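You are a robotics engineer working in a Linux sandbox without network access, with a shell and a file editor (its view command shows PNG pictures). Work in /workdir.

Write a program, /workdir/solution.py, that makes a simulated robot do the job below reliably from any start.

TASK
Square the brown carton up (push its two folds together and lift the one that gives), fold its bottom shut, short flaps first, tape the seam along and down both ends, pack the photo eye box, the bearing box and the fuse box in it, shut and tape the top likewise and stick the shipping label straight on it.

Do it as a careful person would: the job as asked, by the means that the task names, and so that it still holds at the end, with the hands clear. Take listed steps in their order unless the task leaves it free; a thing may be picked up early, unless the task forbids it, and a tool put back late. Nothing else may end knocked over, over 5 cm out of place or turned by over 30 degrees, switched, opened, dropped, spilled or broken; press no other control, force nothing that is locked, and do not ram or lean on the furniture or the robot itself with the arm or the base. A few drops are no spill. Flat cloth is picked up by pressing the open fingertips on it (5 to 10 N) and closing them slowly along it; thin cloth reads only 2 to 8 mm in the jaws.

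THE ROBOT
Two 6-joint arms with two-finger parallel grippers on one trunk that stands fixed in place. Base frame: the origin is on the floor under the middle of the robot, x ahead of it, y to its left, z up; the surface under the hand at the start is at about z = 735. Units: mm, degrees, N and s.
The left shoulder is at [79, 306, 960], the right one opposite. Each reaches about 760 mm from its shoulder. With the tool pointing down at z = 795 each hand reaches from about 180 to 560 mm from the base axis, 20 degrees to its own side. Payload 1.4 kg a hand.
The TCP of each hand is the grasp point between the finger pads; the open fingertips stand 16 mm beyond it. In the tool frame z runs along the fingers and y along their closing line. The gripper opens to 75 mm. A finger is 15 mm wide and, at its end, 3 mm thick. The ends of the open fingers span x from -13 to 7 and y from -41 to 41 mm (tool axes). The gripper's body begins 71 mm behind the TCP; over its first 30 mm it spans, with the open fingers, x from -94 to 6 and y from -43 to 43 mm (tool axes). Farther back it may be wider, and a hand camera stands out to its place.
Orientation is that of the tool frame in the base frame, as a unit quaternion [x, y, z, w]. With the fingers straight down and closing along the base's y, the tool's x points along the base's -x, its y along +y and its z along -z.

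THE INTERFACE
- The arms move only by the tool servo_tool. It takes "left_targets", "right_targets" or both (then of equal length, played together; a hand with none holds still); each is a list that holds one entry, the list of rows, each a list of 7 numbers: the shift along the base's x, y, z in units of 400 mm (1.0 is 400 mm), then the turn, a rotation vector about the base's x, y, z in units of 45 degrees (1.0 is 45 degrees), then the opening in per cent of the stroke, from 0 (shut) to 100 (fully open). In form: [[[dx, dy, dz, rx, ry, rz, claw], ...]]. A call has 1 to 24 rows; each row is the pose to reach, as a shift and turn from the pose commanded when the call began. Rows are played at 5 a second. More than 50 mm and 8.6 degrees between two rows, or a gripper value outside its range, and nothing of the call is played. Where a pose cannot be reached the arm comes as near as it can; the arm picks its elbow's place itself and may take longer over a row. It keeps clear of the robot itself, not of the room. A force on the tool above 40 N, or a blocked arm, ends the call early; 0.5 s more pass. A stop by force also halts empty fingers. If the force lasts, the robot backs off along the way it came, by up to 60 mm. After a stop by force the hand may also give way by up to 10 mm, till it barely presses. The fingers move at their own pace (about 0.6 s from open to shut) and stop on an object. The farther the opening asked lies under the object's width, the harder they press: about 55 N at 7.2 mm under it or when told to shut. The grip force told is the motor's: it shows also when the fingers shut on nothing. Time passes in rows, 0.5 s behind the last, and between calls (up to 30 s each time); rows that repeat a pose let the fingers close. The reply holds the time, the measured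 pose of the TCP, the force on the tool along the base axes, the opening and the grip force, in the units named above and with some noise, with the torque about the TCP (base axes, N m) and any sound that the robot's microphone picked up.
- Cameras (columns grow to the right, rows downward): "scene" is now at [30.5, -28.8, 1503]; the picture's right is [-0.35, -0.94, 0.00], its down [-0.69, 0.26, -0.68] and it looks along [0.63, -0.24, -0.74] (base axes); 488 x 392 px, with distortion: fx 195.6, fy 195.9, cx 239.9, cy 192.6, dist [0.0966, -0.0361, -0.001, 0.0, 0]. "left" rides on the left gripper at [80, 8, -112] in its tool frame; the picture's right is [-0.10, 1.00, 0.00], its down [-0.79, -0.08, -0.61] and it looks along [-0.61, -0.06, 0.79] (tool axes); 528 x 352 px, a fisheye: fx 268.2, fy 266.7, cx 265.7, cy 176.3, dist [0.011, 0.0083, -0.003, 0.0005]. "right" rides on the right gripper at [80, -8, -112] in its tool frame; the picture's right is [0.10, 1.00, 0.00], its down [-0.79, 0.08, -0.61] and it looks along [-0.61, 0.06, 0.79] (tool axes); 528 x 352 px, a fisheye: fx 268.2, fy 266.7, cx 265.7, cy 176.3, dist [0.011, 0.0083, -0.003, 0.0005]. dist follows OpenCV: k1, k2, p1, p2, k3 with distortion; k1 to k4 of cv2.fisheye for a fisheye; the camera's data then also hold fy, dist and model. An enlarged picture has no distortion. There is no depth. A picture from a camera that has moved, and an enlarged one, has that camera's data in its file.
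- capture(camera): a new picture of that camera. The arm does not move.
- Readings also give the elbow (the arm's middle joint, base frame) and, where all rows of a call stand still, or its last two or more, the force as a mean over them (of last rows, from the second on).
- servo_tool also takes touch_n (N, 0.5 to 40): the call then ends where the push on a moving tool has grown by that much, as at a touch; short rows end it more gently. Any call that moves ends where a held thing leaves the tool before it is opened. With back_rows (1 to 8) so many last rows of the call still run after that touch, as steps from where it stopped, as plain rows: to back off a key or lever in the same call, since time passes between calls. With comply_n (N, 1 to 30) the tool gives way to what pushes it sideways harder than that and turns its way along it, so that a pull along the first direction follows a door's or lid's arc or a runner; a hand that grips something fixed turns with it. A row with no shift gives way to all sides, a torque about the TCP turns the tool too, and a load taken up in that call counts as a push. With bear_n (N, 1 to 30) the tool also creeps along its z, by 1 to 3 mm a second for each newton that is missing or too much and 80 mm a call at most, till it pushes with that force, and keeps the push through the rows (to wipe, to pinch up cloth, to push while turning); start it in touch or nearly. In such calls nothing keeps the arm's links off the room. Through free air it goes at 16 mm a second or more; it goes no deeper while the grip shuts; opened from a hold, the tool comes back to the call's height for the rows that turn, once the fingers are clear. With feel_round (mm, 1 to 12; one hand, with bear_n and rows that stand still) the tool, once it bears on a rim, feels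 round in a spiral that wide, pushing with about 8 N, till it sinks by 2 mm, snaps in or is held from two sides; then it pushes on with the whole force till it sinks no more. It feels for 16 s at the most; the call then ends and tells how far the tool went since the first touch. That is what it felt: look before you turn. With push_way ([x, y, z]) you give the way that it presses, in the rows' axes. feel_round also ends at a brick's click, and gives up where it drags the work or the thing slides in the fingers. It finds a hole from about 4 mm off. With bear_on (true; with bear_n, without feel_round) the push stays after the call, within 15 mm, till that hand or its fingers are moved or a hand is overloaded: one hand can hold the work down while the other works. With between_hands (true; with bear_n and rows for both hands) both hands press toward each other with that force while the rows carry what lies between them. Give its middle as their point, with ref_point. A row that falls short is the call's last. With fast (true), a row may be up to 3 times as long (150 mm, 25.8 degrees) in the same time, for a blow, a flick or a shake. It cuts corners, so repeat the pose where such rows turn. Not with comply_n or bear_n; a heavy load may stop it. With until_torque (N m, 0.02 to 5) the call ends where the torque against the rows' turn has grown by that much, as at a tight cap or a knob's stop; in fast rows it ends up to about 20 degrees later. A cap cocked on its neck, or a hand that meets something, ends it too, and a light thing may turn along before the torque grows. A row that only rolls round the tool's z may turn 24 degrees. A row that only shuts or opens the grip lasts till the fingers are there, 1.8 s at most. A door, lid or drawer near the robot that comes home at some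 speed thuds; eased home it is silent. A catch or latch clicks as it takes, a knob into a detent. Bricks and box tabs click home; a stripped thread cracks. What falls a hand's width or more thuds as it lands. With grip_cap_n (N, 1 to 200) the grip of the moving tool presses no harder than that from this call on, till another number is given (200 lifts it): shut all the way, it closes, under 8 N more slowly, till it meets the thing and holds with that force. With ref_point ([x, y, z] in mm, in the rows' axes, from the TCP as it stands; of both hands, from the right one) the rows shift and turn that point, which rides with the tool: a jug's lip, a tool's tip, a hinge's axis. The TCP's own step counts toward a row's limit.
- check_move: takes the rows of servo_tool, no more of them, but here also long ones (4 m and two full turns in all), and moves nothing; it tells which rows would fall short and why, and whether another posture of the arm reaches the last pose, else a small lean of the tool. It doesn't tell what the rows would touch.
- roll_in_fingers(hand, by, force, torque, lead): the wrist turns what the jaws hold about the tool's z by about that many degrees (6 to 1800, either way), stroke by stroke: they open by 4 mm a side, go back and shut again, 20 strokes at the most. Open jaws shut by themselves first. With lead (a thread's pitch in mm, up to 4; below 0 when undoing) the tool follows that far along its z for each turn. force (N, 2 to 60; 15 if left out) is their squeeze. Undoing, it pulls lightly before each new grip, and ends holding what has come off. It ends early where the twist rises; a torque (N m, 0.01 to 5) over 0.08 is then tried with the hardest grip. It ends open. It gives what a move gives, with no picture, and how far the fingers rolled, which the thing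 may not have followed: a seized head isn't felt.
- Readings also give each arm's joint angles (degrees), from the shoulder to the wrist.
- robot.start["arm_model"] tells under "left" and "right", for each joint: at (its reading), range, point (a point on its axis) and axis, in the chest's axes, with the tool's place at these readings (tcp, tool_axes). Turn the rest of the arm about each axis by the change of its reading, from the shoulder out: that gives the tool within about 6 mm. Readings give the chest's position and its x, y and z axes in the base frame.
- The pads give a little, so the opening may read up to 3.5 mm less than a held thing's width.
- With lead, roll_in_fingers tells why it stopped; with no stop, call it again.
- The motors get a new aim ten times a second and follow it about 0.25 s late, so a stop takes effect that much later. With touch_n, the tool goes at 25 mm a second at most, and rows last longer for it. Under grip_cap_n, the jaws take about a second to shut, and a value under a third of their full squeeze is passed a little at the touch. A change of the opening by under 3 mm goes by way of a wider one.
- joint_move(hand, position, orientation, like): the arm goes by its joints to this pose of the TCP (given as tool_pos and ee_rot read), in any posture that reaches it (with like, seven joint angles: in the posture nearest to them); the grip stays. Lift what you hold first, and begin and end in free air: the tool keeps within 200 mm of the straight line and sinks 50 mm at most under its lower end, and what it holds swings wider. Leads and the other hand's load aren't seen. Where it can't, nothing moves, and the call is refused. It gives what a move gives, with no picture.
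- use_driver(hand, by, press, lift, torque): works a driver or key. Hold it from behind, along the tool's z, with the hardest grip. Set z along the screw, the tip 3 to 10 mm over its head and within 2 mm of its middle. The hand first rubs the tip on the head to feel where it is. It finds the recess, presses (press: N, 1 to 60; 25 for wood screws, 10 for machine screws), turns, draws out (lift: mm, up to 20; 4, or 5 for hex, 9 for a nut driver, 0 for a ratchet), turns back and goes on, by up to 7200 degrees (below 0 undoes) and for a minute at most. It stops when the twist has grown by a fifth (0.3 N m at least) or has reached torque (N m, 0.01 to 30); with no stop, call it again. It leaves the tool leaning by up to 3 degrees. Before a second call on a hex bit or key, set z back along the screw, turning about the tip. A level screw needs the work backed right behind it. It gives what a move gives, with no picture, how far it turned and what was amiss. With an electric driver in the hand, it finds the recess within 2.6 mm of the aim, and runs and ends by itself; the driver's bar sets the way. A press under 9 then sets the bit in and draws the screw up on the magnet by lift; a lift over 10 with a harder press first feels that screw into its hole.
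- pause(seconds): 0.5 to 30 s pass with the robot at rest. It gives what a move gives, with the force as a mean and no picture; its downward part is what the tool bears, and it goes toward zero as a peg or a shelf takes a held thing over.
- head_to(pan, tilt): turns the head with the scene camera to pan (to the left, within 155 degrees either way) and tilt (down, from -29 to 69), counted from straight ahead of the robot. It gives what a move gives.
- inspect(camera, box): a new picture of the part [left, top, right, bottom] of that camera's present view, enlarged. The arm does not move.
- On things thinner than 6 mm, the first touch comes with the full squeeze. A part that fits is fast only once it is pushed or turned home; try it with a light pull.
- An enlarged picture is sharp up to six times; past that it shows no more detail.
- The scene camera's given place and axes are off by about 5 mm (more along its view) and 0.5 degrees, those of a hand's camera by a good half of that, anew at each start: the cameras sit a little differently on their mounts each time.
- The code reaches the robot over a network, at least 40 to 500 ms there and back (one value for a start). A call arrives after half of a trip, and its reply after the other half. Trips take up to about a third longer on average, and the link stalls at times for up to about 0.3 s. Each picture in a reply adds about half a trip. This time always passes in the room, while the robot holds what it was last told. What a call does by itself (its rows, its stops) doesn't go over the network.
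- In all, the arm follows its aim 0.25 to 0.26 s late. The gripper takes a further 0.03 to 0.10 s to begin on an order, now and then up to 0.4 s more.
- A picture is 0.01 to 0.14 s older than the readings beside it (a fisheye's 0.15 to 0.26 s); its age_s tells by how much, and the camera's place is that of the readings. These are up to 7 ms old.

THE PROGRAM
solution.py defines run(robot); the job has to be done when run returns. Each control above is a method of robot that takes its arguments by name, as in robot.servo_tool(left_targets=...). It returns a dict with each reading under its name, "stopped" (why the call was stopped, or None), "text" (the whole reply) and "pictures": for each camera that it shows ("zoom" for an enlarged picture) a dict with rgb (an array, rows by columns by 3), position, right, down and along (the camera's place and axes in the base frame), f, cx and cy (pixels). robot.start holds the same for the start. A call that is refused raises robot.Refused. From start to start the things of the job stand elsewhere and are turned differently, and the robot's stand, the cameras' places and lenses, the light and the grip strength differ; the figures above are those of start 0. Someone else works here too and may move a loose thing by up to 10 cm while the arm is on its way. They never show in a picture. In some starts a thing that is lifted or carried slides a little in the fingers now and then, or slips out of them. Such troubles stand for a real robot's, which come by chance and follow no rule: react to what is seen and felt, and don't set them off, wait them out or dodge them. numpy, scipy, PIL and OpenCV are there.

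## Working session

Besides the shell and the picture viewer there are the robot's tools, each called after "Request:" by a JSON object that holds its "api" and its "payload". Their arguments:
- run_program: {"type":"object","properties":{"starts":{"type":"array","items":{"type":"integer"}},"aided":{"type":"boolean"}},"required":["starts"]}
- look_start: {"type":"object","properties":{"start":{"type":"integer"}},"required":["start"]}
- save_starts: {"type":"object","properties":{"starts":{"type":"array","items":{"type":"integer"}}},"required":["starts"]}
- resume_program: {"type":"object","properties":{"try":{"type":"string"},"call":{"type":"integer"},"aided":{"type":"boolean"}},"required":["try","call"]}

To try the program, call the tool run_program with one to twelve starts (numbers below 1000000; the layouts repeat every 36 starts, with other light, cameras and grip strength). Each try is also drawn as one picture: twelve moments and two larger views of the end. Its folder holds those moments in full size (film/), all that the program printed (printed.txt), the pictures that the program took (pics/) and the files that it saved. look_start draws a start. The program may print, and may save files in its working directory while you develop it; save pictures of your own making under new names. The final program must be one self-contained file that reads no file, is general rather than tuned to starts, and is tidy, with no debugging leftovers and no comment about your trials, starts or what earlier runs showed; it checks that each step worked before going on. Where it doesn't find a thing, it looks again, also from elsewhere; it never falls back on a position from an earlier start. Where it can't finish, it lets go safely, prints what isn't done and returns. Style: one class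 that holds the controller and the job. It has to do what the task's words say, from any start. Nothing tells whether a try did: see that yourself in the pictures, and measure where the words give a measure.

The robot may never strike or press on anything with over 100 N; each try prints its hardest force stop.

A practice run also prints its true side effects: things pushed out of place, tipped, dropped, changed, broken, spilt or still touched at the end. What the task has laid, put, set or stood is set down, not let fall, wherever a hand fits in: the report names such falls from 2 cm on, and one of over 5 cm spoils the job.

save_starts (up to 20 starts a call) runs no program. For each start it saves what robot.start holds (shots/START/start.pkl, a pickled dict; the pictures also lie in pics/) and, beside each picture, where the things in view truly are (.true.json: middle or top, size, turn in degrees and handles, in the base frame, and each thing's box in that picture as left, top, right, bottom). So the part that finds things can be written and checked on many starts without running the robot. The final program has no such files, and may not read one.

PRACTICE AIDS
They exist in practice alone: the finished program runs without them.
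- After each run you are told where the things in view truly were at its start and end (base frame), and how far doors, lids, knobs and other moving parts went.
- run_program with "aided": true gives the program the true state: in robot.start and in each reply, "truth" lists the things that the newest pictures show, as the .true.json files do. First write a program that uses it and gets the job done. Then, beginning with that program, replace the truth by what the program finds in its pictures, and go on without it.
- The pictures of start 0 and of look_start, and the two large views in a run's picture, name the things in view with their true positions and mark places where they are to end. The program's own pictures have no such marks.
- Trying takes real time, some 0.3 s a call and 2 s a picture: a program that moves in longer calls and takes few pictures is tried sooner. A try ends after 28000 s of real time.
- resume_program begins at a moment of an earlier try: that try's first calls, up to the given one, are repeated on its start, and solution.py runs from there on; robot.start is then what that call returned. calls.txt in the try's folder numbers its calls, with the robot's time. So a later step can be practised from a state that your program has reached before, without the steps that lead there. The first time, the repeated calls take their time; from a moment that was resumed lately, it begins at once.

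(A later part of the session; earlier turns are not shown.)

```bash
cd /workdir && cat src/a_geo.py src/d_ways.py
```

```text
"""Squares up a carton, tapes its bottom, packs three boxes, tapes its top and labels it.

Units are mm, degrees, N and s. Poses are 4 x 4 matrices in the base frame, and most functions
take stacks of them. A hand's pose is that of its fingertips.
"""
import itertools
import re
from collections import namedtuple
from contextlib import contextmanager, suppress

import cv2
import numpy as np
from scipy.ndimage import map_coordinates
from scipy.optimize import least_squares
from scipy.spatial.transform import Rotation

X, Y, Z = np.eye(3)
SIDE = {'left': 1, 'right': -1}
TABLE = 735.


# ---------------------------------------------------------------- geometry

def cos(degrees):
    return np.cos(np.radians(degrees))


def sin(degrees):
    return np.sin(np.radians(degrees))


def bearing(x, y):
    return np.degrees(np.arctan2(y, x))


def wrap(angle, period=360):
    return (angle + period / 2) % period - period / 2


def length(vectors):
    return np.linalg.norm(vectors, axis=-1)


def shift(x=0., y=0., z=0.):
    pose = np.tile(np.eye(4), np.broadcast(x, y, z).shape + (1, 1))
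    pose[..., 0, 3], pose[..., 1, 3], pose[..., 2, 3] = x, y, z
    return pose


def turn(axis, degrees):
    skew = np.zeros((4, 4))
    skew[:3, :3] = np.cross(np.eye(3), axis)
    return np.eye(4) + np.multiply.outer(sin(degrees), skew) + np.multiply.outer(1 - cos(degrees), skew @ skew)


def shear(degrees):
    return np.array([[1, sin(degrees), 0, 0], [0, cos(degrees), 0, 0], [0, 0, 1, 0], [0, 0, 0, 1]])


def nudge(six):
    """The pose given by a shift and a rotation vector."""
    pose = shift(*six[:3])
    pose[:3, :3] = Rotation.from_rotvec(six[3:], degrees=True).as_matrix()
    return pose


def six_of(pose):
    return np.r_[pose[:3, 3], Rotation.from_matrix(pose[:3, :3]).as_rotvec(degrees=True)]


def on_table(x, y, yaw):
    return shift(x, y, TABLE) @ turn(Z, yaw)


def origin(pose):
    return pose[..., :3, 3]


def carry(pose, points):
    """Points given in the frame of a pose, in the frame that the pose is given in."""
    return points @ np.swapaxes(pose[..., :3, :3], -1, -2) + pose[..., None, :3, 3]


def direct(pose, vector):
    return (pose[..., :3, :3] @ np.asarray(vector, float)[..., None])[..., 0]


inverse = np.linalg.inv
DOWN = turn(Y, 180)


# ---------------------------------------------------------------- the arms

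TIP = 16.                                            # fingertips beyond the TCP
UPPER_ARM, FOREARM, ELBOW_RISE, WRIST, HAND, HAND_OFFSET = 264., 245., 60., 74., 166.3 + TIP, 44.
JOINT_AXES = (Z, Y, Y, Y, Z, X)
JOINT_LOW = np.array([-148, -88, 18, -88, -88, -118.])
JOINT_HIGH = np.array([148, 118, 175, 88, 88, 118.])
STIFFNESS = np.radians([80, 80, 80, 10, 10, 10])     # N m a degree, of the motors
FLEX = np.array([0, .05, .05, .5, .4, 0])            # degrees a N m that the readings miss
MOST_LAG = 102.                                      # an arm that lags much more is taken for blocked
LINK_MASSES = np.array([1.4, 1., .45, .35, .65])
LINKS = (shift(), shift(20), shift(z=UPPER_ARM) @ turn(Y, -90), shift(FOREARM, 0, ELBOW_RISE), shift(WRIST), shift())
LAST_LINK = shift(HAND, 0, -HAND_OFFSET) @ turn(Y, 90)


def arm_frames(hand, joints):
    """The poses of the six joints and of the fingertips."""
    frames = [shift(60, 300 * SIDE[hand], 960)]
    for link, axis, angle in zip(LINKS, JOINT_AXES, np.moveaxis(joints, -1, 0)):
        frames.append(frames[-1] @ link @ turn(axis, angle))
    return frames[1:] + [frames[-1] @ LAST_LINK]


def solve_arm(hand, pose):
    """The joints for a pose, and how far they are from their limits (negative: out of reach)."""
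    wrist = origin(pose @ inverse(LAST_LINK)) - [60, 300 * SIDE[hand], 960]
    yaw = bearing(wrist[..., 0], wrist[..., 1])
    local = turn(Z, -yaw) @ pose @ turn(Y, -90)
    pitch = wrap(bearing(local[..., 0, 0], -local[..., 2, 0]) - 60) + 60
    swing = np.degrees(np.arcsin(np.clip(local[..., 1, 0], -1, 1)))
    rest = turn(Z, -swing) @ turn(Y, -pitch) @ local
    out = length(wrist[..., :2]) - 20 - WRIST * cos(pitch)
    up = wrist[..., 2] + WRIST * sin(pitch)
    a, b, c = UPPER_ARM, np.hypot(FOREARM, ELBOW_RISE), np.hypot(out, up)
    shoulder = bearing(up, out) - np.degrees(np.arccos(np.clip((a * a + c * c - b * b) / (2 * a * c), -1, 1)))
    elbow = bearing(FOREARM, ELBOW_RISE) + np.degrees(np.arccos(np.clip((c * c - a * a - b * b) / (2 * a * b), -1, 1)))
    roll = bearing(rest[..., 1, 1], rest[..., 2, 1])
    joints = np.stack([yaw, shoulder, elbow, pitch - shoulder - elbow + 90, swing, roll], -1)
    room = np.minimum(joints - JOINT_LOW, JOINT_HIGH - joints).min(-1)
    return joints, np.minimum(room, (a + b - c) / 2)


def levers(frames):
    """The axes of the joints, and how far the fingertips move for a radian of each."""
    axes = np.stack([direct(frame, axis) for frame, axis in zip(frames, JOINT_AXES)], -2)
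    return axes, np.cross(axes, np.stack([origin(frames[6]) - origin(frame) for frame in frames[:6]], -2))


def sag(frames):
    """How far the arm's own weight bends each joint beyond its reading."""
    at = [origin(frame) for frame in frames]
    centres = np.stack([(at[1] + at[2]) / 2, (at[2] + at[3]) / 2, at[4], origin(frames[5] @ shift(25)),
                        origin(frames[6] @ shift(-HAND_OFFSET, 0, -111))], -2)
    torques = []
    for k, (frame, axis) in enumerate(zip(frames, JOINT_AXES)):
        borne = slice(max(k - 1, 0), None)
        lever = LINK_MASSES[borne] @ (centres[..., borne, :] - at[k][..., None, :])
        torques.append((direct(frame, axis) * np.cross(lever, -9.81 * Z)).sum(-1))
    return np.stack(torques, -1) / 1000 * FLEX


def true_pose(hand, joints, errors):
    """Where the fingertips are at these readings; errors holds six joint offsets and a shift."""
    bent = joints + errors[:6] + sag(arm_frames(hand, joints))
    return shift(*errors[6:9]) @ arm_frames(hand, bent)[-1]


# ---------------------------------------------------------------- room for the arms
# What is in the way is a list of blocks, each given by its eight corners.

def pairs(*balls):
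    return [(x, side * y, z, radius, side * opens) for x, y, z, radius, opens in balls for side in (1, -1)]


# Balls round a hand: middle, radius and the share of the opening that they move by.
FINGER_BALLS = np.array(pairs((-3, 1, -4, 4, .5), (-12, 1, -36, 7, .5)))
HAND_BALLS = np.array(pairs((-15, 13, -74, 13, .5), (-66, 13, -76, 13, .5), (-4, 33, -99, 10, 0), (-84, 33, -99, 10, 0),
                            (-78, 20, -135, 16, 0))
                      + [(-44, 0, -135, 34, 0), (-44, 0, -182, 36, 0), (80, 0, -128, 18, 0), (35, 0, -145, 8, 0)])
HAND_BLOCKS = [block((-30, 7), (-12, 12), (-50, 0)), block((-94, 6), (-45, 45), (-220, -70)),
               block((0, 98), (-18, 18), (-150, -110))]
TRUNK = [block((-85, 125), (-415, 415), (600, 895)), block((-70, 50), (-60, 60), (895, 1600)),
         block((15, 105), (255, 345), (895, 1000)), block((15, 105), (-345, -255), (895, 1000))]
UPPER_ARM_BLOCK = block((-45, 45), (-45, 45), (0, UPPER_ARM + 40))
HULLS = {'label': [block((-34, 86), (-61, 61), (0, FEEDER_HEIGHT)), block((-58, -34), (-39, 39), (0, FEEDER_HEIGHT))],
         'tape gun': [block((-153, -10), (-30, -6), (0, 47)), block((-16, 165), (-63, 62), (0, 58))],
         'leaflet': [carry(LEAFLET_FACE, block((0, 295), (-215, 215), (-80, 5)))],
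         **{name: [box_shape(name)[0][1]] for name in BOXES}}

# What a hand holds: its weight, its centre of gravity, the point that it presses with, and balls round it.
Load = namedtuple('Load', 'weight centre point balls')
EMPTY = Load(0., 0 * Z, 0 * Z, np.empty((0, 5)))


def load_of(grip, weight, centre, point, balls):
    """A load from a thing's own points and the hand's pose on it."""
    balls = np.array(balls, float)
    centre, point, *middles = carry(inverse(grip), np.vstack([centre, point, balls[:, :3]]))
    return Load(weight, centre, point, np.column_stack([middles, balls[:, 3], 0 * balls[:, 3]]))


def bounds(shape):
    corners = np.concatenate([corners for _, corners in shape])
    return block(*zip(corners.min(0), corners.max(0)))


def floor_balls(hull):
    """Balls that fill the ground under a block."""
    radius = min(25, *(hull[7] - hull[0])[:2] / 2)
    xs, ys = (np.linspace(low + radius, high - radius, 1 + int((high - low) / 2 / radius))
              for low, high in zip(hull[0, :2], hull[7, :2]))
    return block(xs, ys, [radius]), radius


def hand_balls(poses, widths, balls):
    return carry(poses, balls[:, :3] + np.multiply.outer(widths, np.outer(balls[:, 4], Y)))


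def gap(points, corners):
    """How far points are from a block; negative inside it."""
    edges = corners[[4, 2, 1]] - corners[0]
    axes = edges / length(edges)[:, None]
    local = axes @ points.reshape(-1, 3).T - (axes @ corners.mean(0))[:, None]
    beyond = abs(local) - length(edges)[:, None] / 2
    outside = np.sqrt((np.maximum(beyond, 0) ** 2).sum(0))
    return (outside + np.minimum(beyond.max(0), 0)).reshape(points.shape[:-1])


def dread(margin, scale):
    """The cost of a margin: 20 where none is left, and rising evenly from a little beyond that."""
    short = -margin / scale
    return 20 * np.exp(np.minimum(short, 1)) * np.maximum(short, 1)


def labour(moves):
    """The cost of the carton's moves."""
    return abs(moves) @ (1 / 70, 1 / 70, 1 / 25)


def search(cost, start, spread, count=70, rounds=5):
    """Random search round start; cost takes a stack of values. Gives the best values and their cost."""
    random = np.random.default_rng(0)
    best = np.array([start], float)
    costs = cost(best)
    for k in range(rounds):
        trials = best[random.integers(len(best), size=count)] + random.normal(size=(count, len(start))) * spread / 1.9 ** k
        best, costs = np.vstack([best, trials]), np.r_[costs, cost(trials)]
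        best, costs = best[np.argsort(costs)[:4]], np.sort(costs)[:4]
    return best[0], costs[0]


# ---------------------------------------------------------------- ways of a hand
# Each point of a way has a pose, an opening, the force to exert, and the share of the carton's move
# that is done by then. An action is a list of options, each a cost and the ways of its phases.
# Actions are given in the frame of the thing that they work on.

Way = namedtuple('Way', 'poses widths forces shares')
MIRROR = np.diag([1., -1, 1, 1])
ACROSS = turn(Z, 90)                                 # brings the hands to the carton's short walls


def way(poses, widths=0., forces=0 * Z, shares=0.):
    count = np.broadcast_shapes((1,), poses.shape[:-2], np.shape(widths), np.shape(forces)[:-1], np.shape(shares))
    return Way(np.broadcast_to(poses, count + (4, 4)), np.broadcast_to(widths, count),
               np.broadcast_to(forces, count + (3,)), np.broadcast_to(shares, count))


def chain(ways):
    return Way(*map(np.concatenate, zip(*ways)))


def part(whole, index):
    return Way(*(field[index] for field in whole))


def split(whole, *cuts):
    return [part(whole, slice(first, last)) for first, last in zip((0, *cuts), (*cuts, None))]


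def moved(frame, whole):
    return whole._replace(poses=frame @ whole.poses, forces=direct(frame, whole.forces))


def urged(whole, force):
    """A way with a force against friction added where it takes a thing along."""
    steps = np.diff(origin(whole.poses), axis=0) * (np.diff(whole.shares) > 0)[:, None]
    return whole._replace(forces=whole.forces + force * np.vstack([0 * Z, steps / (length(steps)[:, None] + 1e-9)]))


def sided(hand, whole):
    """A way that is given for the left side, on this hand's side."""
    return whole if hand == 'left' else moved(MIRROR, whole._replace(poses=whole.poses @ MIRROR))


def between(start, goal, shares):
    """Frames on the table, these shares of the way from one place to another."""
    start, goal = np.asarray(start)[..., None, :], np.asarray(goal)[..., None, :]
    return on_table(*np.moveaxis(start + np.asarray(shares)[:, None] * (goal - start), -1, 0))


def columns(*rows):
    return np.array(rows, float).T


def vectors(x, y, z):
    return np.stack(np.broadcast_arrays(x, y, z), -1)


def aim(azimuth, tilt, roll=0):
    """Fingers that point down, tilted toward azimuth; without roll the camera is under them."""
    return turn(Z, azimuth) @ turn(Y, -tilt) @ DOWN @ turn(Z, roll)


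def styles(*choices):
    """Each choice maps its values to their costs."""
    for style in itertools.product(*choices):
        yield sum(choice[value] for choice, value in zip(choices, style)), style


def clear_of(blocks, action, scale=3, most=40):
    """The options of an action in which the hand itself keeps clear of these blocks."""
    options = []
    for cost, phases in action:
        whole = chain(phases)
        balls = hand_balls(whole.poses, whole.widths, HAND_BALLS)
        cost += sum(dread((gap(balls, corners) - HAND_BALLS[:, 3]).min(), scale) for corners in blocks) / 4
        if cost < most:
            options.append((cost, phases))
    return options


def touching(points, forces, shares=0.):
    """Shut fingertips, held in any way, go to these points."""
    return [(cost, [way(shift(*np.transpose(points)) @ aim(*style), 0, forces, shares)])
            for cost, style in styles(dict.fromkeys(range(0, 360, 30), 0), {20: 0, 40: 1, 50: 3}, {0: 0, 75: 1, -75: 1})
            if style[1] < 45 or style[2]]


def sliding(x, y):
    """Presses on the folded carton and takes it along."""
    rise, push, shares = columns((50, 0, 0), (5, 0, 0), (0, 2, 0), (0, 6, 0), *((0, 6, k / 6) for k in range(1, 7)),
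                                 (0, 6, 1), (0, 6, 1), (3, 0, 1), (50, 0, 1))
    return touching(vectors(x, y, 9 + rise), np.outer(-push, Z), shares)


def dragging(middle):
    """Pinches a standing long flap and takes the carton along."""
    rise, width, shares = columns((60, 30, 0), (0, 30, 0), (0, 0, 0), *((0, 0, k / 10) for k in range(1, 11)),
                                  (0, 30, 1), (60, 30, 1))
    action = []
    for cost, (flap, roll, lean, x) in styles({0: 0, 180: 0}, {0: 0, 180: 0}, {15: 0, -15: 0, 0: 0, 30: 1, -30: 1, 42: 3, -42: 3},
                                              {0: 0, 55: 1, -55: 1}):
        poses = turn(Z, flap) @ shift(x, -CARTON_WIDTH / 2 - BOARD / 2, middle + 92 + rise) @ aim(roll, lean)
        action.append((cost, split(way(poses, width, shares=shares), 2, 3, 13, 14)))
    return action


def squaring(hand, pusher, corner, height=8.5):
    """One hand stays at the lower fold; the other pushes the far fold up, over to its stop and lets it spring back.

    The folded carton gives only if shut fingertips push at the very hinge, at about this height.
    Once it has risen, they open and take the fold between them.
    """
    folded = corner < 10
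    if folded:
        angle, push = columns(*[(FLAT, 0)] * 5, (FLAT, 4), (FLAT, 9), (FLAT, 14), (FLAT, 19), (3, 22), (6, 22), (10, 22),
                              (15, 21), (20, 19), (26, 15), (32, 10), (38, 6), (45, 4), (60, 3), (75, 3), (90, 3.5),
                              (102, 4), (112, 4))
    else:
        angle = np.r_[[corner] * 4, np.linspace(corner, 112, 19)]
        push = np.interp(angle - corner, (0, 20), (0, 4)) / sin(np.clip(angle, 30, 90))
    angle = np.r_[angle, 112, 112, 120, 126, 132, 137, 125, 112, 100, 88, 75, 60, 60]
    push = np.r_[push, 4.7, 4.7, [4.] * 4, [0.] * 7]
    out, up = CARTON_LENGTH / 2 + 148 * cos(angle), height - 5.6 + 148 * sin(angle)
    slope = np.r_[bearing(out + 107.5, up - 1.5)[:23], [70] * 13]
    forces, width = vectors(0, -push * cos(slope), -push * sin(slope)), 0
    if hand == pusher:
        tilt = np.interp(angle, (0, 60, 90, 150), (28, 43, 43, 15))
        width = np.interp(np.arange(36), (17, 19), (0 if folded else 16, 16))
        out[[0, 1, 2, 3, 4, -1]] += 22, 22, 22, 14, -2, 30
        up[:4] += (70, 0, 1 - height, 0) if folded else (70, 20, 20, 12)
        up[-3:] += 16, 42, 75
        forces[8:23, 2] += .5
    else:
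        tilt, forces = np.interp(angle, (45, 105), (28, 50))[:25], forces[:25]
        out, up = np.r_[[130] * 3, 119, 110, [107.5] * 18, 170, 220], np.r_[70, 9, 1, [1.5] * 20, 15, 70]
        forces[3:, 2], forces[23:] = -1, 0
    forces[2, 2] = -2.5 * folded
    action = []
    for cost, (azimuth, least, roll) in styles({0: 0, 15: .5, -15: .5, 30: 2, -30: 2, 45: 5},
                                               {0: 0, 40: 2} if hand == pusher else {0: 0, 40: 1, 50: 3}, {90: 0, -90: 0}):
        whole = way(shift(0, out, up) @ aim(azimuth - 90, np.maximum(tilt, least), roll), width, forces)
        action.append((cost, split(moved(ACROSS, sided(hand, whole)), 2, 3, 5, 9, 16, 23, 25, 29)))
    return action


def tipping(hand, frame, half, before, after, quarters=1):
    """Open fingertips squeeze the carton's middle, take it along and tip it away from the robot, by a quarter turn or none.

    half is its half width between the hands, before and after are the heights of its middle.
    """
    angles = np.linspace(0, 90, 13)
    heights = 9 + before * cos(angles) + after * sin(angles) if quarters else before + 0 * angles
    out, up, angle, push = columns((45, before + 45, 15, 0), (18, before, 0, 0), (2, before, 0, 0), (1, before, 0, 7),
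                                   *((1, height, .92 * a, 7) for a, height in zip(angles, heights)),
                                   (1, after, 83, 7), (1, after, 83, 0), (30, after + 5, 70, 0), (50, after + 70, 55, 0))
    forces = vectors(0, -push, .7 * quarters * (push > 0))
    shares = np.r_[[0] * 4, angles / 90, [1] * 4]
    action = []
    for cost, (cone, first, roll) in styles({34: 0, 44: 1, 54: 4}, dict.fromkeys((30, 15, 45, 60, 0), 0), {90: 0, -90: 0}):
        poses = shift(0, half + out, up) @ turn(Y, first + (angle if quarters else 45)) @ aim(cone - 90, 90, roll)
        action.append((cost, split(moved(frame, sided(hand, way(poses, 48, forces, shares))), 2, 4, 18)))
    return action


# The quarter turns: the frame, the half width between the hands, and the heights of the carton's middle.
STAND_UP = ACROSS, CARTON_LENGTH / 2 + BOARD, CARTON_WIDTH / 2 + BOARD, UPSIDE_DOWN
LAY_ON_END = shift(), CARTON_WIDTH / 2 + BOARD, UPSIDE_DOWN, CARTON_LENGTH / 2 + BOARD
SET_UPRIGHT = shift(), CARTON_WIDTH / 2 + BOARD, CARTON_LENGTH / 2 + BOARD, UPRIGHT


def flap_point(half, hinge, angle, radius, off):
    """The y and z of a point outside the left flap, and the way into that flap."""
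    inward = vectors(0, -cos(angle), -sin(angle))
    return (half - radius * sin(angle) + (BOARD + off) * cos(angle),
            hinge + radius * cos(angle) + (BOARD + off) * sin(angle), inward)


def creasing(hand, middle):
    """One finger folds a short flap in, and the other pinches it against its wall, so that it stays level."""
    angle, off = columns((0, 35), (0, 10), *((a, 1.5) for a in (0, 15, 30, 50, 70, 90, 110, 120, 130, 140, 150, 162)),
                         *((a, 6.5) for a in (140, 125, 110, 90, 70, 50)), (50, 45))
    tilt, back = np.interp(angle, (0, 90, 140), (28, 22, 16)), off > 2
    y, z, inward = flap_point(CARTON_LENGTH / 2, middle + HALF_HEIGHTS[1], angle, np.interp(angle, (0, 60, 155), (56, 52, 50)), off)
    z[0] += 40
    pinch = (CARTON_LENGTH / 2 - y + 1.9 + 8 * (angle < 145)) / cos(tilt)
    width = np.minimum(75, pinch + (75 - pinch) * np.interp(angle, (110, 140), (1, 0)) + 10 * back)
    forces = inward * (np.interp(angle, (0, 60, 140, 150), (0, 3.5, 4, 0)) * ~back)[:, None]
    action = [(cost, split(moved(ACROSS, sided(hand, way(shift(x, y, z) @ turn(X, -tilt) @ shift(y=width / 2 + 1.5) @ aim(0, lean, roll),
                                                         width, forces))), 2, 14))
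              for cost, (lean, roll, x) in styles({8: 0, -5: 0, 20: 1, 32: 3}, {0: 0, 180: 0}, {-35: 0, -15: 0, 10: 0, 35: 0, 55: 1})]
    return clear_of([corners for _, corners in placed(shift(z=middle), carton_shape())[1::6]], action, most=6)


def folding(hand, middle, rest=0):
    """Shut fingertips fold a long flap down from where it rests, and later leave it.

    They push just as hard as it resists; otherwise they would slide down to its hinge.
    """
    angle, radius, off = columns((0, 85, 50), (0, 55, 10), *((a, 55, 3) for a in (0, 7, 14, 22, 30, 40, 40, 50, 60, 70, 80)),
                                 (90, 53, 2), (60, 55, 12), (30, 70, 40))
    push = np.interp(angle - min(rest, SPRUNG), (0, 20, 50, 90), (0, 8.2, 7.8, 7.2)) * (off < 5)
    y, z, inward = flap_point(CARTON_WIDTH / 2, middle + HALF_HEIGHTS[0], angle, radius, off)
    return [(cost, split(sided(hand, way(shift(0, y, z) @ aim(azimuth - 90, tilt, roll), 0, inward * push[:, None])), 2, 14))
            for cost, (azimuth, tilt, roll) in styles({0: 0, 20: .5, -20: .5, 40: 2}, {38: 0, 50: 1}, {90: 0, -90: 0})]


def holding(middle):
    """The left hand holds both long flaps down, at first on the seam and then beside it."""
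    top = middle + HALF_HEIGHTS[0] + BOARD
    y, z, push = columns((30, 70, 0), (17, 50, 0), (10, 35, 3), (4, 20, 6), (0, 8, 9), (0, 0, 15), (10, 28, 0))
    seam = [(cost, split(way(shift(-45, y, top + z) @ aim(azimuth, tilt, roll), 41, np.outer(-push, Z)), 6))
            for cost, (azimuth, tilt, roll) in styles({-48: 0, -38: .5, -28: 2, -58: 2}, {40: 0, 47: 2, 30: 2}, {0: 0})]
    x, y, z, push = columns((-40, 75, 45, 0), (0, 57, 10, 0), (0, 57, 0, 2.5), (0, 57, 0, 2.5), (0, 57, 0, 14),
                            (0, 57, 8, 0), (0, 110, 70, 0))
    side = [(cost, split(way(shift(x, y, top + z) @ aim(azimuth, tilt, roll), 0, np.outer(-push, Z)), 5))
            for cost, (azimuth, tilt, roll) in styles({-65: 0, -80: 0, -50: 2}, {48: 0, 40: 2}, {0: 0, 45: .5, -45: .5})]
    return seam, side


def gun_grip(tilt, x, side=0):
    """The hand's pose on the handle of the tape gun. If it leans to the side, the gun turns with it as the fingers shut."""
    return shift(x, -18, -2) @ turn(X, -side) @ aim(0, tilt) @ shift(z=TIP)


def gun_load(grip):
    return load_of(grip, 4.5, (10, -3, -3), ROLLER, [(38, 8.5, 0, 56), (*ROLLER, 28), (-135, -18, 0, 20), (-80, -18, 0, 20)])


def taping(middle, grip):
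    """The roller goes up the far wall, along the seam and down the near wall, where the blade cuts.

    It presses on the walls and the top, and hardly at all round the edges.
    """
    wall, top = CARTON_LENGTH / 2 + BOARD + ROLLER_RADIUS, BOARD + ROLLER_RADIUS + 2
    first, last = (-49, -46) if middle == UPRIGHT else (-58, -52)
    x, z, handle, push, press = columns(
        (wall + 24, 25, 70, 0, 0), (wall + 14, first, 76, 0, 0),
        (wall, first, 76, -2, 0), (wall, first, 76, -6, 0), (wall, first, 76, -6, 0), (wall, -28, 76, -6, 0),
        (wall, -10, 76, -6, 0), (wall, -10, 76, -6, 0),
        (wall, -10, 76, -1, 0), (wall, 5, 74, -1, 0), (119, 16, 72, 0, 1), (102, top, 70, 0, 1),
        (102, top, 70, 0, 8), (102, top, 70, 0, 8), (65, top, 70, 0, 9),
        (20, top, 65, 0, 9), (-40, top, 55, 0, 9), (-80, top, 47, 0, 8), (-97, top, 45, 0, 7), (-97, top, 45, 0, 7),
        (-100, top, 45, 0, 1), (-120, 19, 43, 0, 0), (-133, 4, 43, 0, 0),
        (-132, -26, 43, 0, 1), (-wall, -26, 43, 2, 1), (-wall, -26, 43, 5.5, 1), (-wall, -26, 43, 5.5, 1),
        (-wall, -38, 43, 5.5, 1), (-wall, last, 43, 5.5, 1),
        (-wall, last, 50, 2.5, 1), (-wall, last, 55, 2.5, 1), (-wall, last, 60, 2.5, 1), (-wall, last, 64, 3.5, 1),
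        (-wall, last + 6, 70, 3.5, 1),
        (-140, last - 4, 52, 0, 0), (-150, -38, 51, 0, 0), (-150, 25, 51, 0, 0))
    poses = shift(x, 0, middle + HALF_HEIGHTS[0] + z) @ turn(Y, handle) @ turn(X, 90) @ shift(*-ROLLER) @ grip
    return [(0, split(way(poses, 0, vectors(push, 0, -press)), 2, 8, 15, 23, 29, 34))]


def taking(grip, width, rise=80):
    """The phases in which a hand comes down on a thing, shuts and lifts it."""
    return split(way(shift(z=np.array([rise, rise / 2, 0, 0, 6, rise])) @ grip, (width, width, width, 0, 0, 0)), 1, 3, 4)


def leaving(poses, width):
    """The phases in which a hand sets a thing down along these poses, opens and goes back."""
    forces = np.outer(np.arange(len(poses)) == len(poses) - 1, -1.5 * Z)
    return [way(poses, 0, forces), way(poses[-1], width), way(poses[-2::-1], width)]


def box_grip(name, lean, x):
    return shift(x, 0, BOXES[name][1][2] - 16) @ aim(0, lean)


def box_grips(name):
    return [(hand, box_grip(name, lean, 0)) for hand in SIDE for lean in (0, 15, 30, 44, -15, -30, -44)]


def box_load(name, grip):
    long, wide, high = BOXES[name][1]
    return load_of(grip, 1., Z * high / 2, 0 * Z, [(x, 0, high / 2, wide / 2) for x in ((wide - long) / 2, (long - wide) / 2)])


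def picking(name, grip):
    """The hand may come askew, where it does not reach otherwise: the box turns as the fingers shut."""
    long, wide, high = BOXES[name][1]
    action = []
    for cost, (yaw, skew, side) in styles(dict.fromkeys(range(0, 360, 90 if long == wide else 180), 0),
                                          {0: 0, 20: 4, -20: 4}, {0: 0, 10: 3, -10: 3}):
        pose = turn(Z, yaw + skew) @ shift(z=high / 2) @ turn(X, side) @ shift(z=-high / 2) @ grip
        action.append((cost, taking(pose, min(75, wide + 22 + abs(skew) / 2))))
    return action


def pushing(name, direction):
    """Open fingertips push a box at the middle of a side, or reach over it and pull."""
    half, high = BOXES[name][1][direction // 90 % 2] / 2, BOXES[name][1][2]
    back, up, shares = columns((19, 85, 0), (19, 11, 0), *((6, 11, k / 6) for k in range(7)), (19, 11, 1), (19, 85, 1))
    action = []
    for cost, (side, (tilt, roll)) in styles({0: 0, 22: 1, -22: 1},
                                             {(25, 0): 0, (42, 0): 0, (5, 180): 0, (25, 180): 0, (-18, 180): 1, (-35, 180): 3}):
        x = -half - back + (high - 11) * min(0, sin(tilt) / cos(tilt))
        action.append((cost, [way(turn(Z, direction) @ shift(x, 0, up) @ turn(X, side) @ aim(0, tilt, roll), 22, shares=shares)]))
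    return action


def putting(name, grip):
    return [(0, leaving(shift(z=np.array([70, 10, 0])) @ grip, BOXES[name][1][1] + 16))]


# Where the boxes go in the carton: out of reach of the short flaps when these are creased.
BERTHS = {'photo eye box': (0, 36), 'bearing box': (-34, -35), 'fuse box': (34, -33)}


def packing(name, grip):
    """Lowers a box to its berth, leaning toward the carton's middle to keep the fingers off the wall."""
    (x, y), wide = BERTHS[name], BOXES[name][1][1]
    up, inside, eased = columns((200, .3, 1), (150, .4, .6), (100, .7, .2), (55, 1, 0), (14, 1, 0), (0, 1, 0))
    action = []
    for cost, (yaw, side, (ease_x, ease_y)) in styles({0: 0, 180: 0}, {13: 0, 18: .5}, {
            (0, 0): 0, (25, 0): 1, (-25, 0): 1, (0, 22): 1, (0, -22): 1}):
        poses = (shift(x, y * inside, 2 * BOARD + wide / 2 * sin(side) + up) @ turn(Y, ease_x * eased)
                 @ turn(X, np.sign(y) * side * inside + ease_y * eased) @ turn(Z, yaw) @ grip)
        action.append((cost, leaving(poses, wide + 8)))
    walls = [carry(turn(Z, 90 * k), block((half, 400), (-400, 400), (0, UPRIGHT + HALF_HEIGHTS[0] + FLAP)))
             for k, half in enumerate((CARTON_LENGTH / 2, CARTON_WIDTH / 2) * 2)]
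    return clear_of(walls[1::2], clear_of(walls[::2], action, 7, 5), 2, 9)


def label_grip(slant, roll):
    """A level pinch, about the point where it holds the label."""
    return turn(Z, slant) @ aim(0, 90, roll)


def peeling(grip):
    x, z, width = columns((-110, 60, 34), (-92, 10, 34), (-67, 0, 34), (-43, -1, 34), (-43, -1, 0), (-47, 15, 0), (-67, 45, 0),
                          (-117, 100, 0))
    return [(0, split(way(shift(x, 0, FEEDER_HEIGHT + z) @ turn(Y, 20) @ grip, width), 1, 4, 5))]


def sticking(frame, grip):
    """Lays the label's far end down and then, when that is held, the end in the fingers."""
    x, z, width = columns((-19, 95, 0), (-21, 50, 0), (-35, 30, 0), (-42, 9, 0), (-42, 9, 10), (-73, 15, 10), (-85, 40, 10))
    return [(cost, split(way(frame @ shift(x, 0, z) @ turn(Y, pitch) @ grip, width), 1, 3, 4, 5))
            for cost, (pitch,) in styles({23: 0, 33: 1.5, 43: 4})]


def pinning(frame):
    """Holds the label's far end down, and later leaves it."""
    z, push = columns((60, 0), (15, 0), (0, 5), (0, 5), (60, 0))
    return [(cost, split(whole, 4)) for cost, (whole,) in touching(carry(frame, vectors(45, 0, z)), np.outer(-push, Z))]


def dabbing(frame):
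    """Presses the label on, spot by spot; rubbing would drag the carton."""
    spots = [(45, 0), (15, 0), (-15, 0), (-45, 0)]
    x, y, z, push = columns((*spots[0], 60, 0), *((*spot, z, push) for spot in spots for z, push in ((12, 0), (0, 6), (0, 6), (12, 0))),
                            (*spots[-1], 60, 0))
    return touching(carry(frame, vectors(x, y, z)), np.outer(-push, Z))
```

```bash
cd /workdir && cat src/e_arms.py
```

```text
# ---------------------------------------------------------------- the job

PARKED = {'left': np.array([75., -10, 100, 75, 0, 0]), 'right': np.array([-85., -10, 100, 75, 0, 0])}
READY = {'left': np.array([-5., 0, 100, 60, 0, 0]), 'right': np.array([-18., 0, 100, 60, 0, 0])}
OTHER = {'left': 'right', 'right': 'left'}
GENTLE, FIRM = 25., 200.                             # caps on the grip force
WALL_HOLD, FLAP_HOLD = 17., 7.                       # how long card is held bent to take its set
YAWS = {'carton': range(0, 360, 6), 'tape gun': range(0, 360, 6), 'label': range(-60, 61, 6), 'leaflet': range(-40, 41, 4)}
HANDY = np.array([380., 150])                        # where a box is easily reached and out of the way
CLOSE_UP = {'carton': 580, 'tape gun': 460, 'leaflet': 600}


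class Packer:
    """Steers the arms, keeps track of the things on the table and does the job."""

    def __init__(self, robot):
        self.robot, self.reading, self.heard = robot, robot.start, ''
        self.command = {hand: np.r_[self.read_joints(hand), 75] for hand in SIDE}    # joints and opening
        self.errors = {hand: np.zeros(15) for hand in SIDE}     # of the joints, the arm's place and its camera
        self.mounts = {hand: inverse(self.read_pose(hand)) @ view_of(robot.start['pictures'][hand])['pose'] for hand in SIDE}
        self.sightings, self.touches = ({hand: [] for hand in SIDE} for _ in range(2))
        self.loads, self.returns, self.homes, self.cap = dict.fromkeys(SIDE, EMPTY), {}, {}, FIRM
        self.adrift, self.laid = set(), set()       # hands whose aim is not known; phases of the taping that are done
        self.scene, self.sight, self.scene_error, self.near, self.left = None, None, np.eye(4), 150., 600.
        self.places, self.shape, self.corner, self.middle = {}, SHAPES['carton'], FLAT, UPSIDE_DOWN
        self.random, self.doubt = np.random.default_rng(0), 0.

    # ------------------------------------------------------------ moving

    def read_pose(self, hand):
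        pose = shift(*self.reading[hand + '_tool_pos'])
        pose[:3, :3] = Rotation.from_quat(self.reading[hand + '_ee_rot']).as_matrix()
        return pose @ shift(z=TIP)

    def read_joints(self, hand):
        return solve_arm(hand, self.read_pose(hand))[0]

    def bent_joints(self, hand):
        """The readings with what the present push bends beyond them."""
        joints = self.read_joints(hand)
        return joints - (self.command[hand][:6] - joints) * STIFFNESS * FLEX

    def tip(self, hand):
        return true_pose(hand, self.bent_joints(hand), self.errors[hand])

    def opening(self, hand):
        return self.reading[hand + '_gripper_width']

    def posture(self, hand, poses):
        """The true joints for these poses, the frames of the arm, and the margin of its reach."""
        stand = shift(*self.errors[hand][6:9])
        joints, room = solve_arm(hand, inverse(stand) @ poses)
        return joints, [stand @ frame for frame in arm_frames(hand, joints)], room

    def orders(self, hand, joints, frames, forces, load):
        """The joints to command so that the soft arm stands at these, bears its load and exerts these forces.

        Also gives the lag that this would take; beyond MOST_LAG the forces are cut down.
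        """
        axes, sweeps = levers(frames)
        moments = np.cross(direct(frames[6], load.point), forces) + np.cross(direct(frames[6], load.centre), load.weight * Z)
        torques = (sweeps * (forces + load.weight * Z)[..., None, :] + axes * moments[..., None, :]).sum(-1) / 1000
        give = torques * (1 / STIFFNESS + FLEX)
        lag = length((np.radians(give)[..., None] * sweeps).sum(-2))
        return joints - self.errors[hand][:6] - sag(frames) + give * (MOST_LAG / np.maximum(lag, MOST_LAG))[..., None], lag

    def route_of(self, hand, whole):
        """The commands for a way."""
        joints = self.orders(hand, *self.posture(hand, whole.poses)[:2], whole.forces, self.loads[hand])[0]
        return np.column_stack([np.clip(joints, JOINT_LOW + .5, JOINT_HIGH - .5), whole.widths])

    def drive(self, routes, step=36, hold=0):
        """Takes the arms through lists of commands together, by rows of up to step mm."""
        def tools(hand, commands):
            return arm_frames(hand, commands[:, :6])[-1] @ shift(z=-TIP)
        count, cuts, rows = max(map(len, routes.values())) + hold, 1, {}
        routes = {hand: np.vstack([self.command[hand], route, *[route[-1]] * (count - len(route))]) for hand, route in routes.items()}
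        for hand, route in routes.items():
            poses = tools(hand, route)
            steps = np.array([six_of(pose) for pose in inverse(poses[:-1]) @ poses[1:]])
            cuts = np.maximum(cuts, np.ceil(np.max([length(steps[:, :3]) / step, length(steps[:, 3:]) / 7,
                                                    abs(np.diff(route[:, :6], axis=0)).max(1) / 7], 0)).astype(int))
        for hand, route in routes.items():
            rows[hand] = np.vstack([np.linspace([*a[:6], b[6]], b, n + 1)[1:] for a, b, n in zip(route, route[1:], cuts)])
        for first in range(0, cuts.sum(), 24):
            targets = {}
            for hand in rows:
                start, *poses = tools(hand, np.vstack([self.command[hand], rows[hand][first:first + 24]]))
                targets[hand + '_targets'] = [[
                    [*((origin(pose) - origin(start)) / 400).tolist(), *(six_of(pose @ inverse(start))[3:] / 45).tolist(), float(row[6]) / .75]
                    for pose, row in zip(poses, rows[hand][first:])]]
            self.reading = self.robot.servo_tool(**targets, grip_cap_n=self.cap)
            self.heard += str(self.reading.get('heard', ''))
            self.command.update({hand: rows[hand][:first + 24][-1] for hand in rows})
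            stop = self.reading['stopped']
            shortfalls = [float(far) for far in re.findall(r'short by ([\d.]+) mm', self.reading['text'])]
            self.adrift |= set(re.findall(r'(left|right) hand out of reach', self.reading['text']))
            if stop or max(shortfalls, default=0) > 12:
                rest = {hand: rows.get(hand, self.command[hand][None]) for hand in SIDE}
                self.command = {hand: np.r_[self.read_joints(hand), self.command[hand][6]] for hand in SIDE}
                self.adrift = set(SIDE)
                self.anchor(SIDE)
                if not stop or 'left the tool' not in stop or any(self.loads[hand].weight for hand in SIDE):
                    raise RuntimeError(stop or 'a pose was out of reach')
                done = first + int(re.search(r'row (\d+)', stop)[1]) - 1
                return self.drive({hand: route[min(done, len(route) - 1):] for hand, route in rest.items()}, step)

    def anchor(self, hands):
        """After a stop or a shortfall the robot has changed its aim; this gives it a known one where the arms stand."""
        for hand in sorted(self.adrift & set(hands)):
            joints = self.read_joints(hand)
            tool = arm_frames(hand, joints)[6] @ shift(z=-TIP)
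            with suppress(self.robot.Refused):
                self.reading = self.robot.joint_move(hand=hand, position=origin(tool).tolist(),
                                                     orientation=Rotation.from_matrix(tool[:3, :3]).as_quat().tolist())
                self.command[hand] = np.r_[joints, self.command[hand][6]]
                self.adrift.remove(hand)

    def follow(self, ways, step=14, hold=1):
        self.drive({hand: self.route_of(hand, whole) for hand, whole in ways.items()}, step, hold)

    def phase(self, plans, k, step=14, hold=1):
        """Follows one phase of the hands' plans."""
        self.follow({hand: phases[k] for hand, phases in plans.items()}, step, hold)

    def miss(self, hand, whole):
        """How far the hand, or the point that its load presses with, is from the end of a way."""
        point = self.loads[hand].point[None]
        return (carry(self.tip(hand), point) - carry(whole.poses[-1], point))[0]

    def trim(self, hand, whole, axes, within):
        """The joints stick: repeats a way till it ends where it should along these axes. Gives the shift that this took."""
        offset = 0 * Z
        for _ in range(6):
            self.follow({hand: moved(shift(*offset), whole)}, 6)
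            miss = self.miss(hand, whole) * axes
            if length(miss) < within:
                break
            offset = np.clip(offset - .9 * miss, -8 * within, 8 * within)
        return shift(*offset)

    def arm_blocks(self, hand, joints):
        """Blocks round an arm whose joints truly stand so."""
        frames = arm_frames(hand, joints)
        parts = [carry(frames[6], corners) for corners in HAND_BLOCKS]
        parts += [carry(frames[1], UPPER_ARM_BLOCK), carry(frames[2], block((0, FOREARM + 35), (-40, 40), (0, ELBOW_RISE + 40)))]
        return [corners + self.errors[hand][6:9] for corners in parts]

    def table(self):
        return block((self.near, 1200), (-1200, 900), (TABLE - 60, TABLE))

    def blocks(self, names):
        return [carry(on_table(*self.places[name]), corners) for name in names if name in self.places
                for corners in HULLS.get(name, [bounds(self.shape)])]

    @staticmethod
    def arm_balls(frames, widths, balls):
        """The middles and radii of balls round the hand, and of five more round the arm."""
        arm = np.stack([origin(frame) for frame in (frames[4], frames[3], frames[2] @ shift(130, 0, ELBOW_RISE), frames[2],
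                                                    frames[1] @ shift(z=170))], -2)
        return np.concatenate([hand_balls(frames[6], widths, balls), arm], -2), np.r_[balls[:, 3], 40, 42, 40, 55, 50]

    @staticmethod
    def body_margin(frames, middles, radii):
        """How far the balls of a hand stay from its own upper arm and from the trunk."""
        middles, radii = middles[..., :-5, :], radii[:-5]
        gaps = [gap(carry(inverse(frames[1]), middles), UPPER_ARM_BLOCK), *(gap(middles, corners) for corners in TRUNK)]
        return (np.min(gaps, 0) - radii).min(-1)

    def travel(self, goals):
        """Takes hands to these commands round all that is in the way."""
        routes = {}
        self.anchor(goals)
        for hand, goal in goals.items():
            start, other = self.command[hand], OTHER[hand]
            balls = np.vstack([FINGER_BALLS, HAND_BALLS, self.loads[hand].balls])
            others = [self.command[other], *routes.get(other, [])[::-4]]
            blocks = [self.table(), *self.blocks(self.places), *(b for q in others for b in self.arm_blocks(other, q[:6] + self.errors[other][:6]))]

            def joints(bends, count):
                t = np.linspace(0, 1, count + 1)[:, None]
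                bends = bends[..., None, :]
                bowed = start[:6] + t * (goal - start)[:6] + sin(180 * t) * bends[..., :6] + sin(360 * t) * bends[..., 6:]
                return np.clip(bowed, JOINT_LOW + .5, JOINT_HIGH - .5)

            def cost(bends):
                path = joints(bends, 18)
                frames = [shift(*self.errors[hand][6:9]) @ frame for frame in arm_frames(hand, path + self.errors[hand][:6])]
                middles, radii = self.arm_balls(frames, np.full(path.shape[:-1], max(start[6], goal[6])), balls)
                margin = np.min([self.body_margin(frames, middles, radii),
                                 *((gap(middles, corners) - radii).min(-1) for corners in blocks)], 0)
                singular = dread(path[..., 2] - 26, 7) + dread(84 - abs(path[..., 4]), 5)
                return (dread(margin, 12) + singular).mean(-1) * 4 + length(np.diff(path, axis=-2)).sum(-1) / 25
            bends = search(cost, np.zeros(12), np.repeat((22, 8), 6), 40, 5)[0]
            count = 1 + int(abs(np.diff(joints(bends, 18), axis=0)).max(1).sum() / 5)
            routes[hand] = np.column_stack([joints(bends, count)[1:], np.full(count, goal[6])])
        self.drive(routes)

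    def approach(self, plans, step=22):
        """Brings hands to the beginning of their plans, and through the first phase."""
        self.travel({hand: self.route_of(hand, part(phases[0], [0]))[0] for hand, phases in plans.items()})
        self.phase(plans, 0, step)

    def stand_back(self, postures=READY, hands=SIDE):
        goals = {hand: np.r_[postures[hand], self.command[hand][6]] for hand in hands}
        goals = {hand: goal for hand, goal in goals.items() if abs(goal - self.command[hand]).max() > 3}
        if goals:
            self.travel(goals)

    # ------------------------------------------------------------ planning

    def hindrance(self, middles, radii, boxes):
        """The cost of balls coming near the things beside the carton; boxes is the most that a box can cost."""
        total = 0
        for name in set(self.places) - {'carton'}:
            margin = np.min([(gap(middles, corners) - radii).min((-1, -2)) for corners in self.blocks([name])], 0)
            total = total + np.minimum(dread(margin, 7), boxes if name in BOXES else np.inf)
        return total

    @contextmanager
    def reaching_for(self, name):
        """While the way to a thing is planned, it is not in the way itself, but the carton is. Gives its place."""
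        place, self.places['still carton'] = self.places.pop(name), self.places['carton']
        try:
            yield place
        finally:
            self.places[name] = place
            del self.places['still carton']

    def rate(self, hand, action, starts, goals=None, load=EMPTY, boxes=np.inf, blocks=()):
        """The cost of each option of an action, for each of these places or of these moves of its frame."""
        ways = Way(*map(np.stack, zip(*(chain(phases) for _, phases in action))))
        if np.ndim(goals) + np.ndim(starts) > 2:
            ways = part(ways, (slice(None), [*range(0, len(ways.widths[0]) - 1, 2), -1]))
        stands = between(starts, starts if goals is None else goals, ways.shares[0])[..., None, :, :, :]
        poses = stands @ ways.poses
        room = solve_arm(hand, shift(*-self.errors[hand][6:9]) @ poses)[1].min(-1)
        costs = np.array([cost for cost, _ in action]) + dread(room, 2.5)
        hopeful = costs < np.minimum(costs.min(-1, keepdims=True) + 25, 60)
        joints, frames, room = self.posture(hand, poses[hopeful])
        orders, lag = self.orders(hand, joints, frames, direct(stands, ways.forces)[hopeful], load)
        room = np.minimum(orders - JOINT_LOW, JOINT_HIGH - orders).min((-1, -2))
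        widths = np.broadcast_to(ways.widths, poses.shape[:-2])[hopeful]
        middles, radii = self.arm_balls(frames, widths, np.vstack([FINGER_BALLS, load.balls, HAND_BALLS]))
        own = slice(len(FINGER_BALLS) + len(load.balls), None)
        extra = dread(room, 2) / 2 + np.maximum(lag.max(-1) - MOST_LAG, 0) / 6 + self.hindrance(middles, radii, boxes)
        extra += dread((gap(middles[..., own, :], self.table()) - radii[own]).min((-1, -2)), 3)
        extra += dread(self.body_margin(frames, middles, radii).min(-1), 8)
        if len(blocks):
            extra += dread(np.min([(gap(middles, corners) - radii).min((-1, -2)) for corners in blocks], 0), 14)
        costs[hopeful] += extra
        costs[~hopeful] += 60
        return costs

    def effort(self, works, starts, goals=None, boxes=np.inf):
        """The cost of works, each a hand, an action and perhaps a load, when they are done in the best way."""
        return sum(self.rate(hand, action, starts, goals, *load, boxes=boxes).min(-1) for hand, action, *load in works)

    def choose(self, costs):
        """The index of the least cost; after a failure, others that are nearly as low get their chance."""
        return np.argmin(costs + self.doubt * self.random.random(len(costs)))

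    def plan(self, hand, action, start=None, goal=None, load=EMPTY, blocks=()):
        """The phases of an action's best option, in the base frame; at the carton if no place is given."""
        start = self.places['carton'] if start is None else start
        costs = self.rate(hand, action, start, goal, load, blocks=blocks)
        if costs.min() > 75:
            raise RuntimeError(f'the {hand} hand has no way there')
        return [moved(between(start, start if goal is None else goal, whole.shares), whole)
                for whole in action[self.choose(costs)][1]]

    def crowding(self, hull, start, goals, boxes=np.inf, overhang=25):
        """The cost of the carton's going to these places: for the way, what is near it and the table's edges."""
        balls, radius = floor_balls(hull)
        corners = carry(on_table(*goals.T), hull)
        edge = np.minimum(corners[..., 0].min(-1) - self.near + overhang, self.left - corners[..., 1].max(-1))
        moves = labour(goals - start)
        near = self.hindrance(carry(between(start, goals, (.25, .5, .75, 1)), balls), radius, boxes)
        return near + dread(edge, 8) + moves + 3 * (moves > 0)
```

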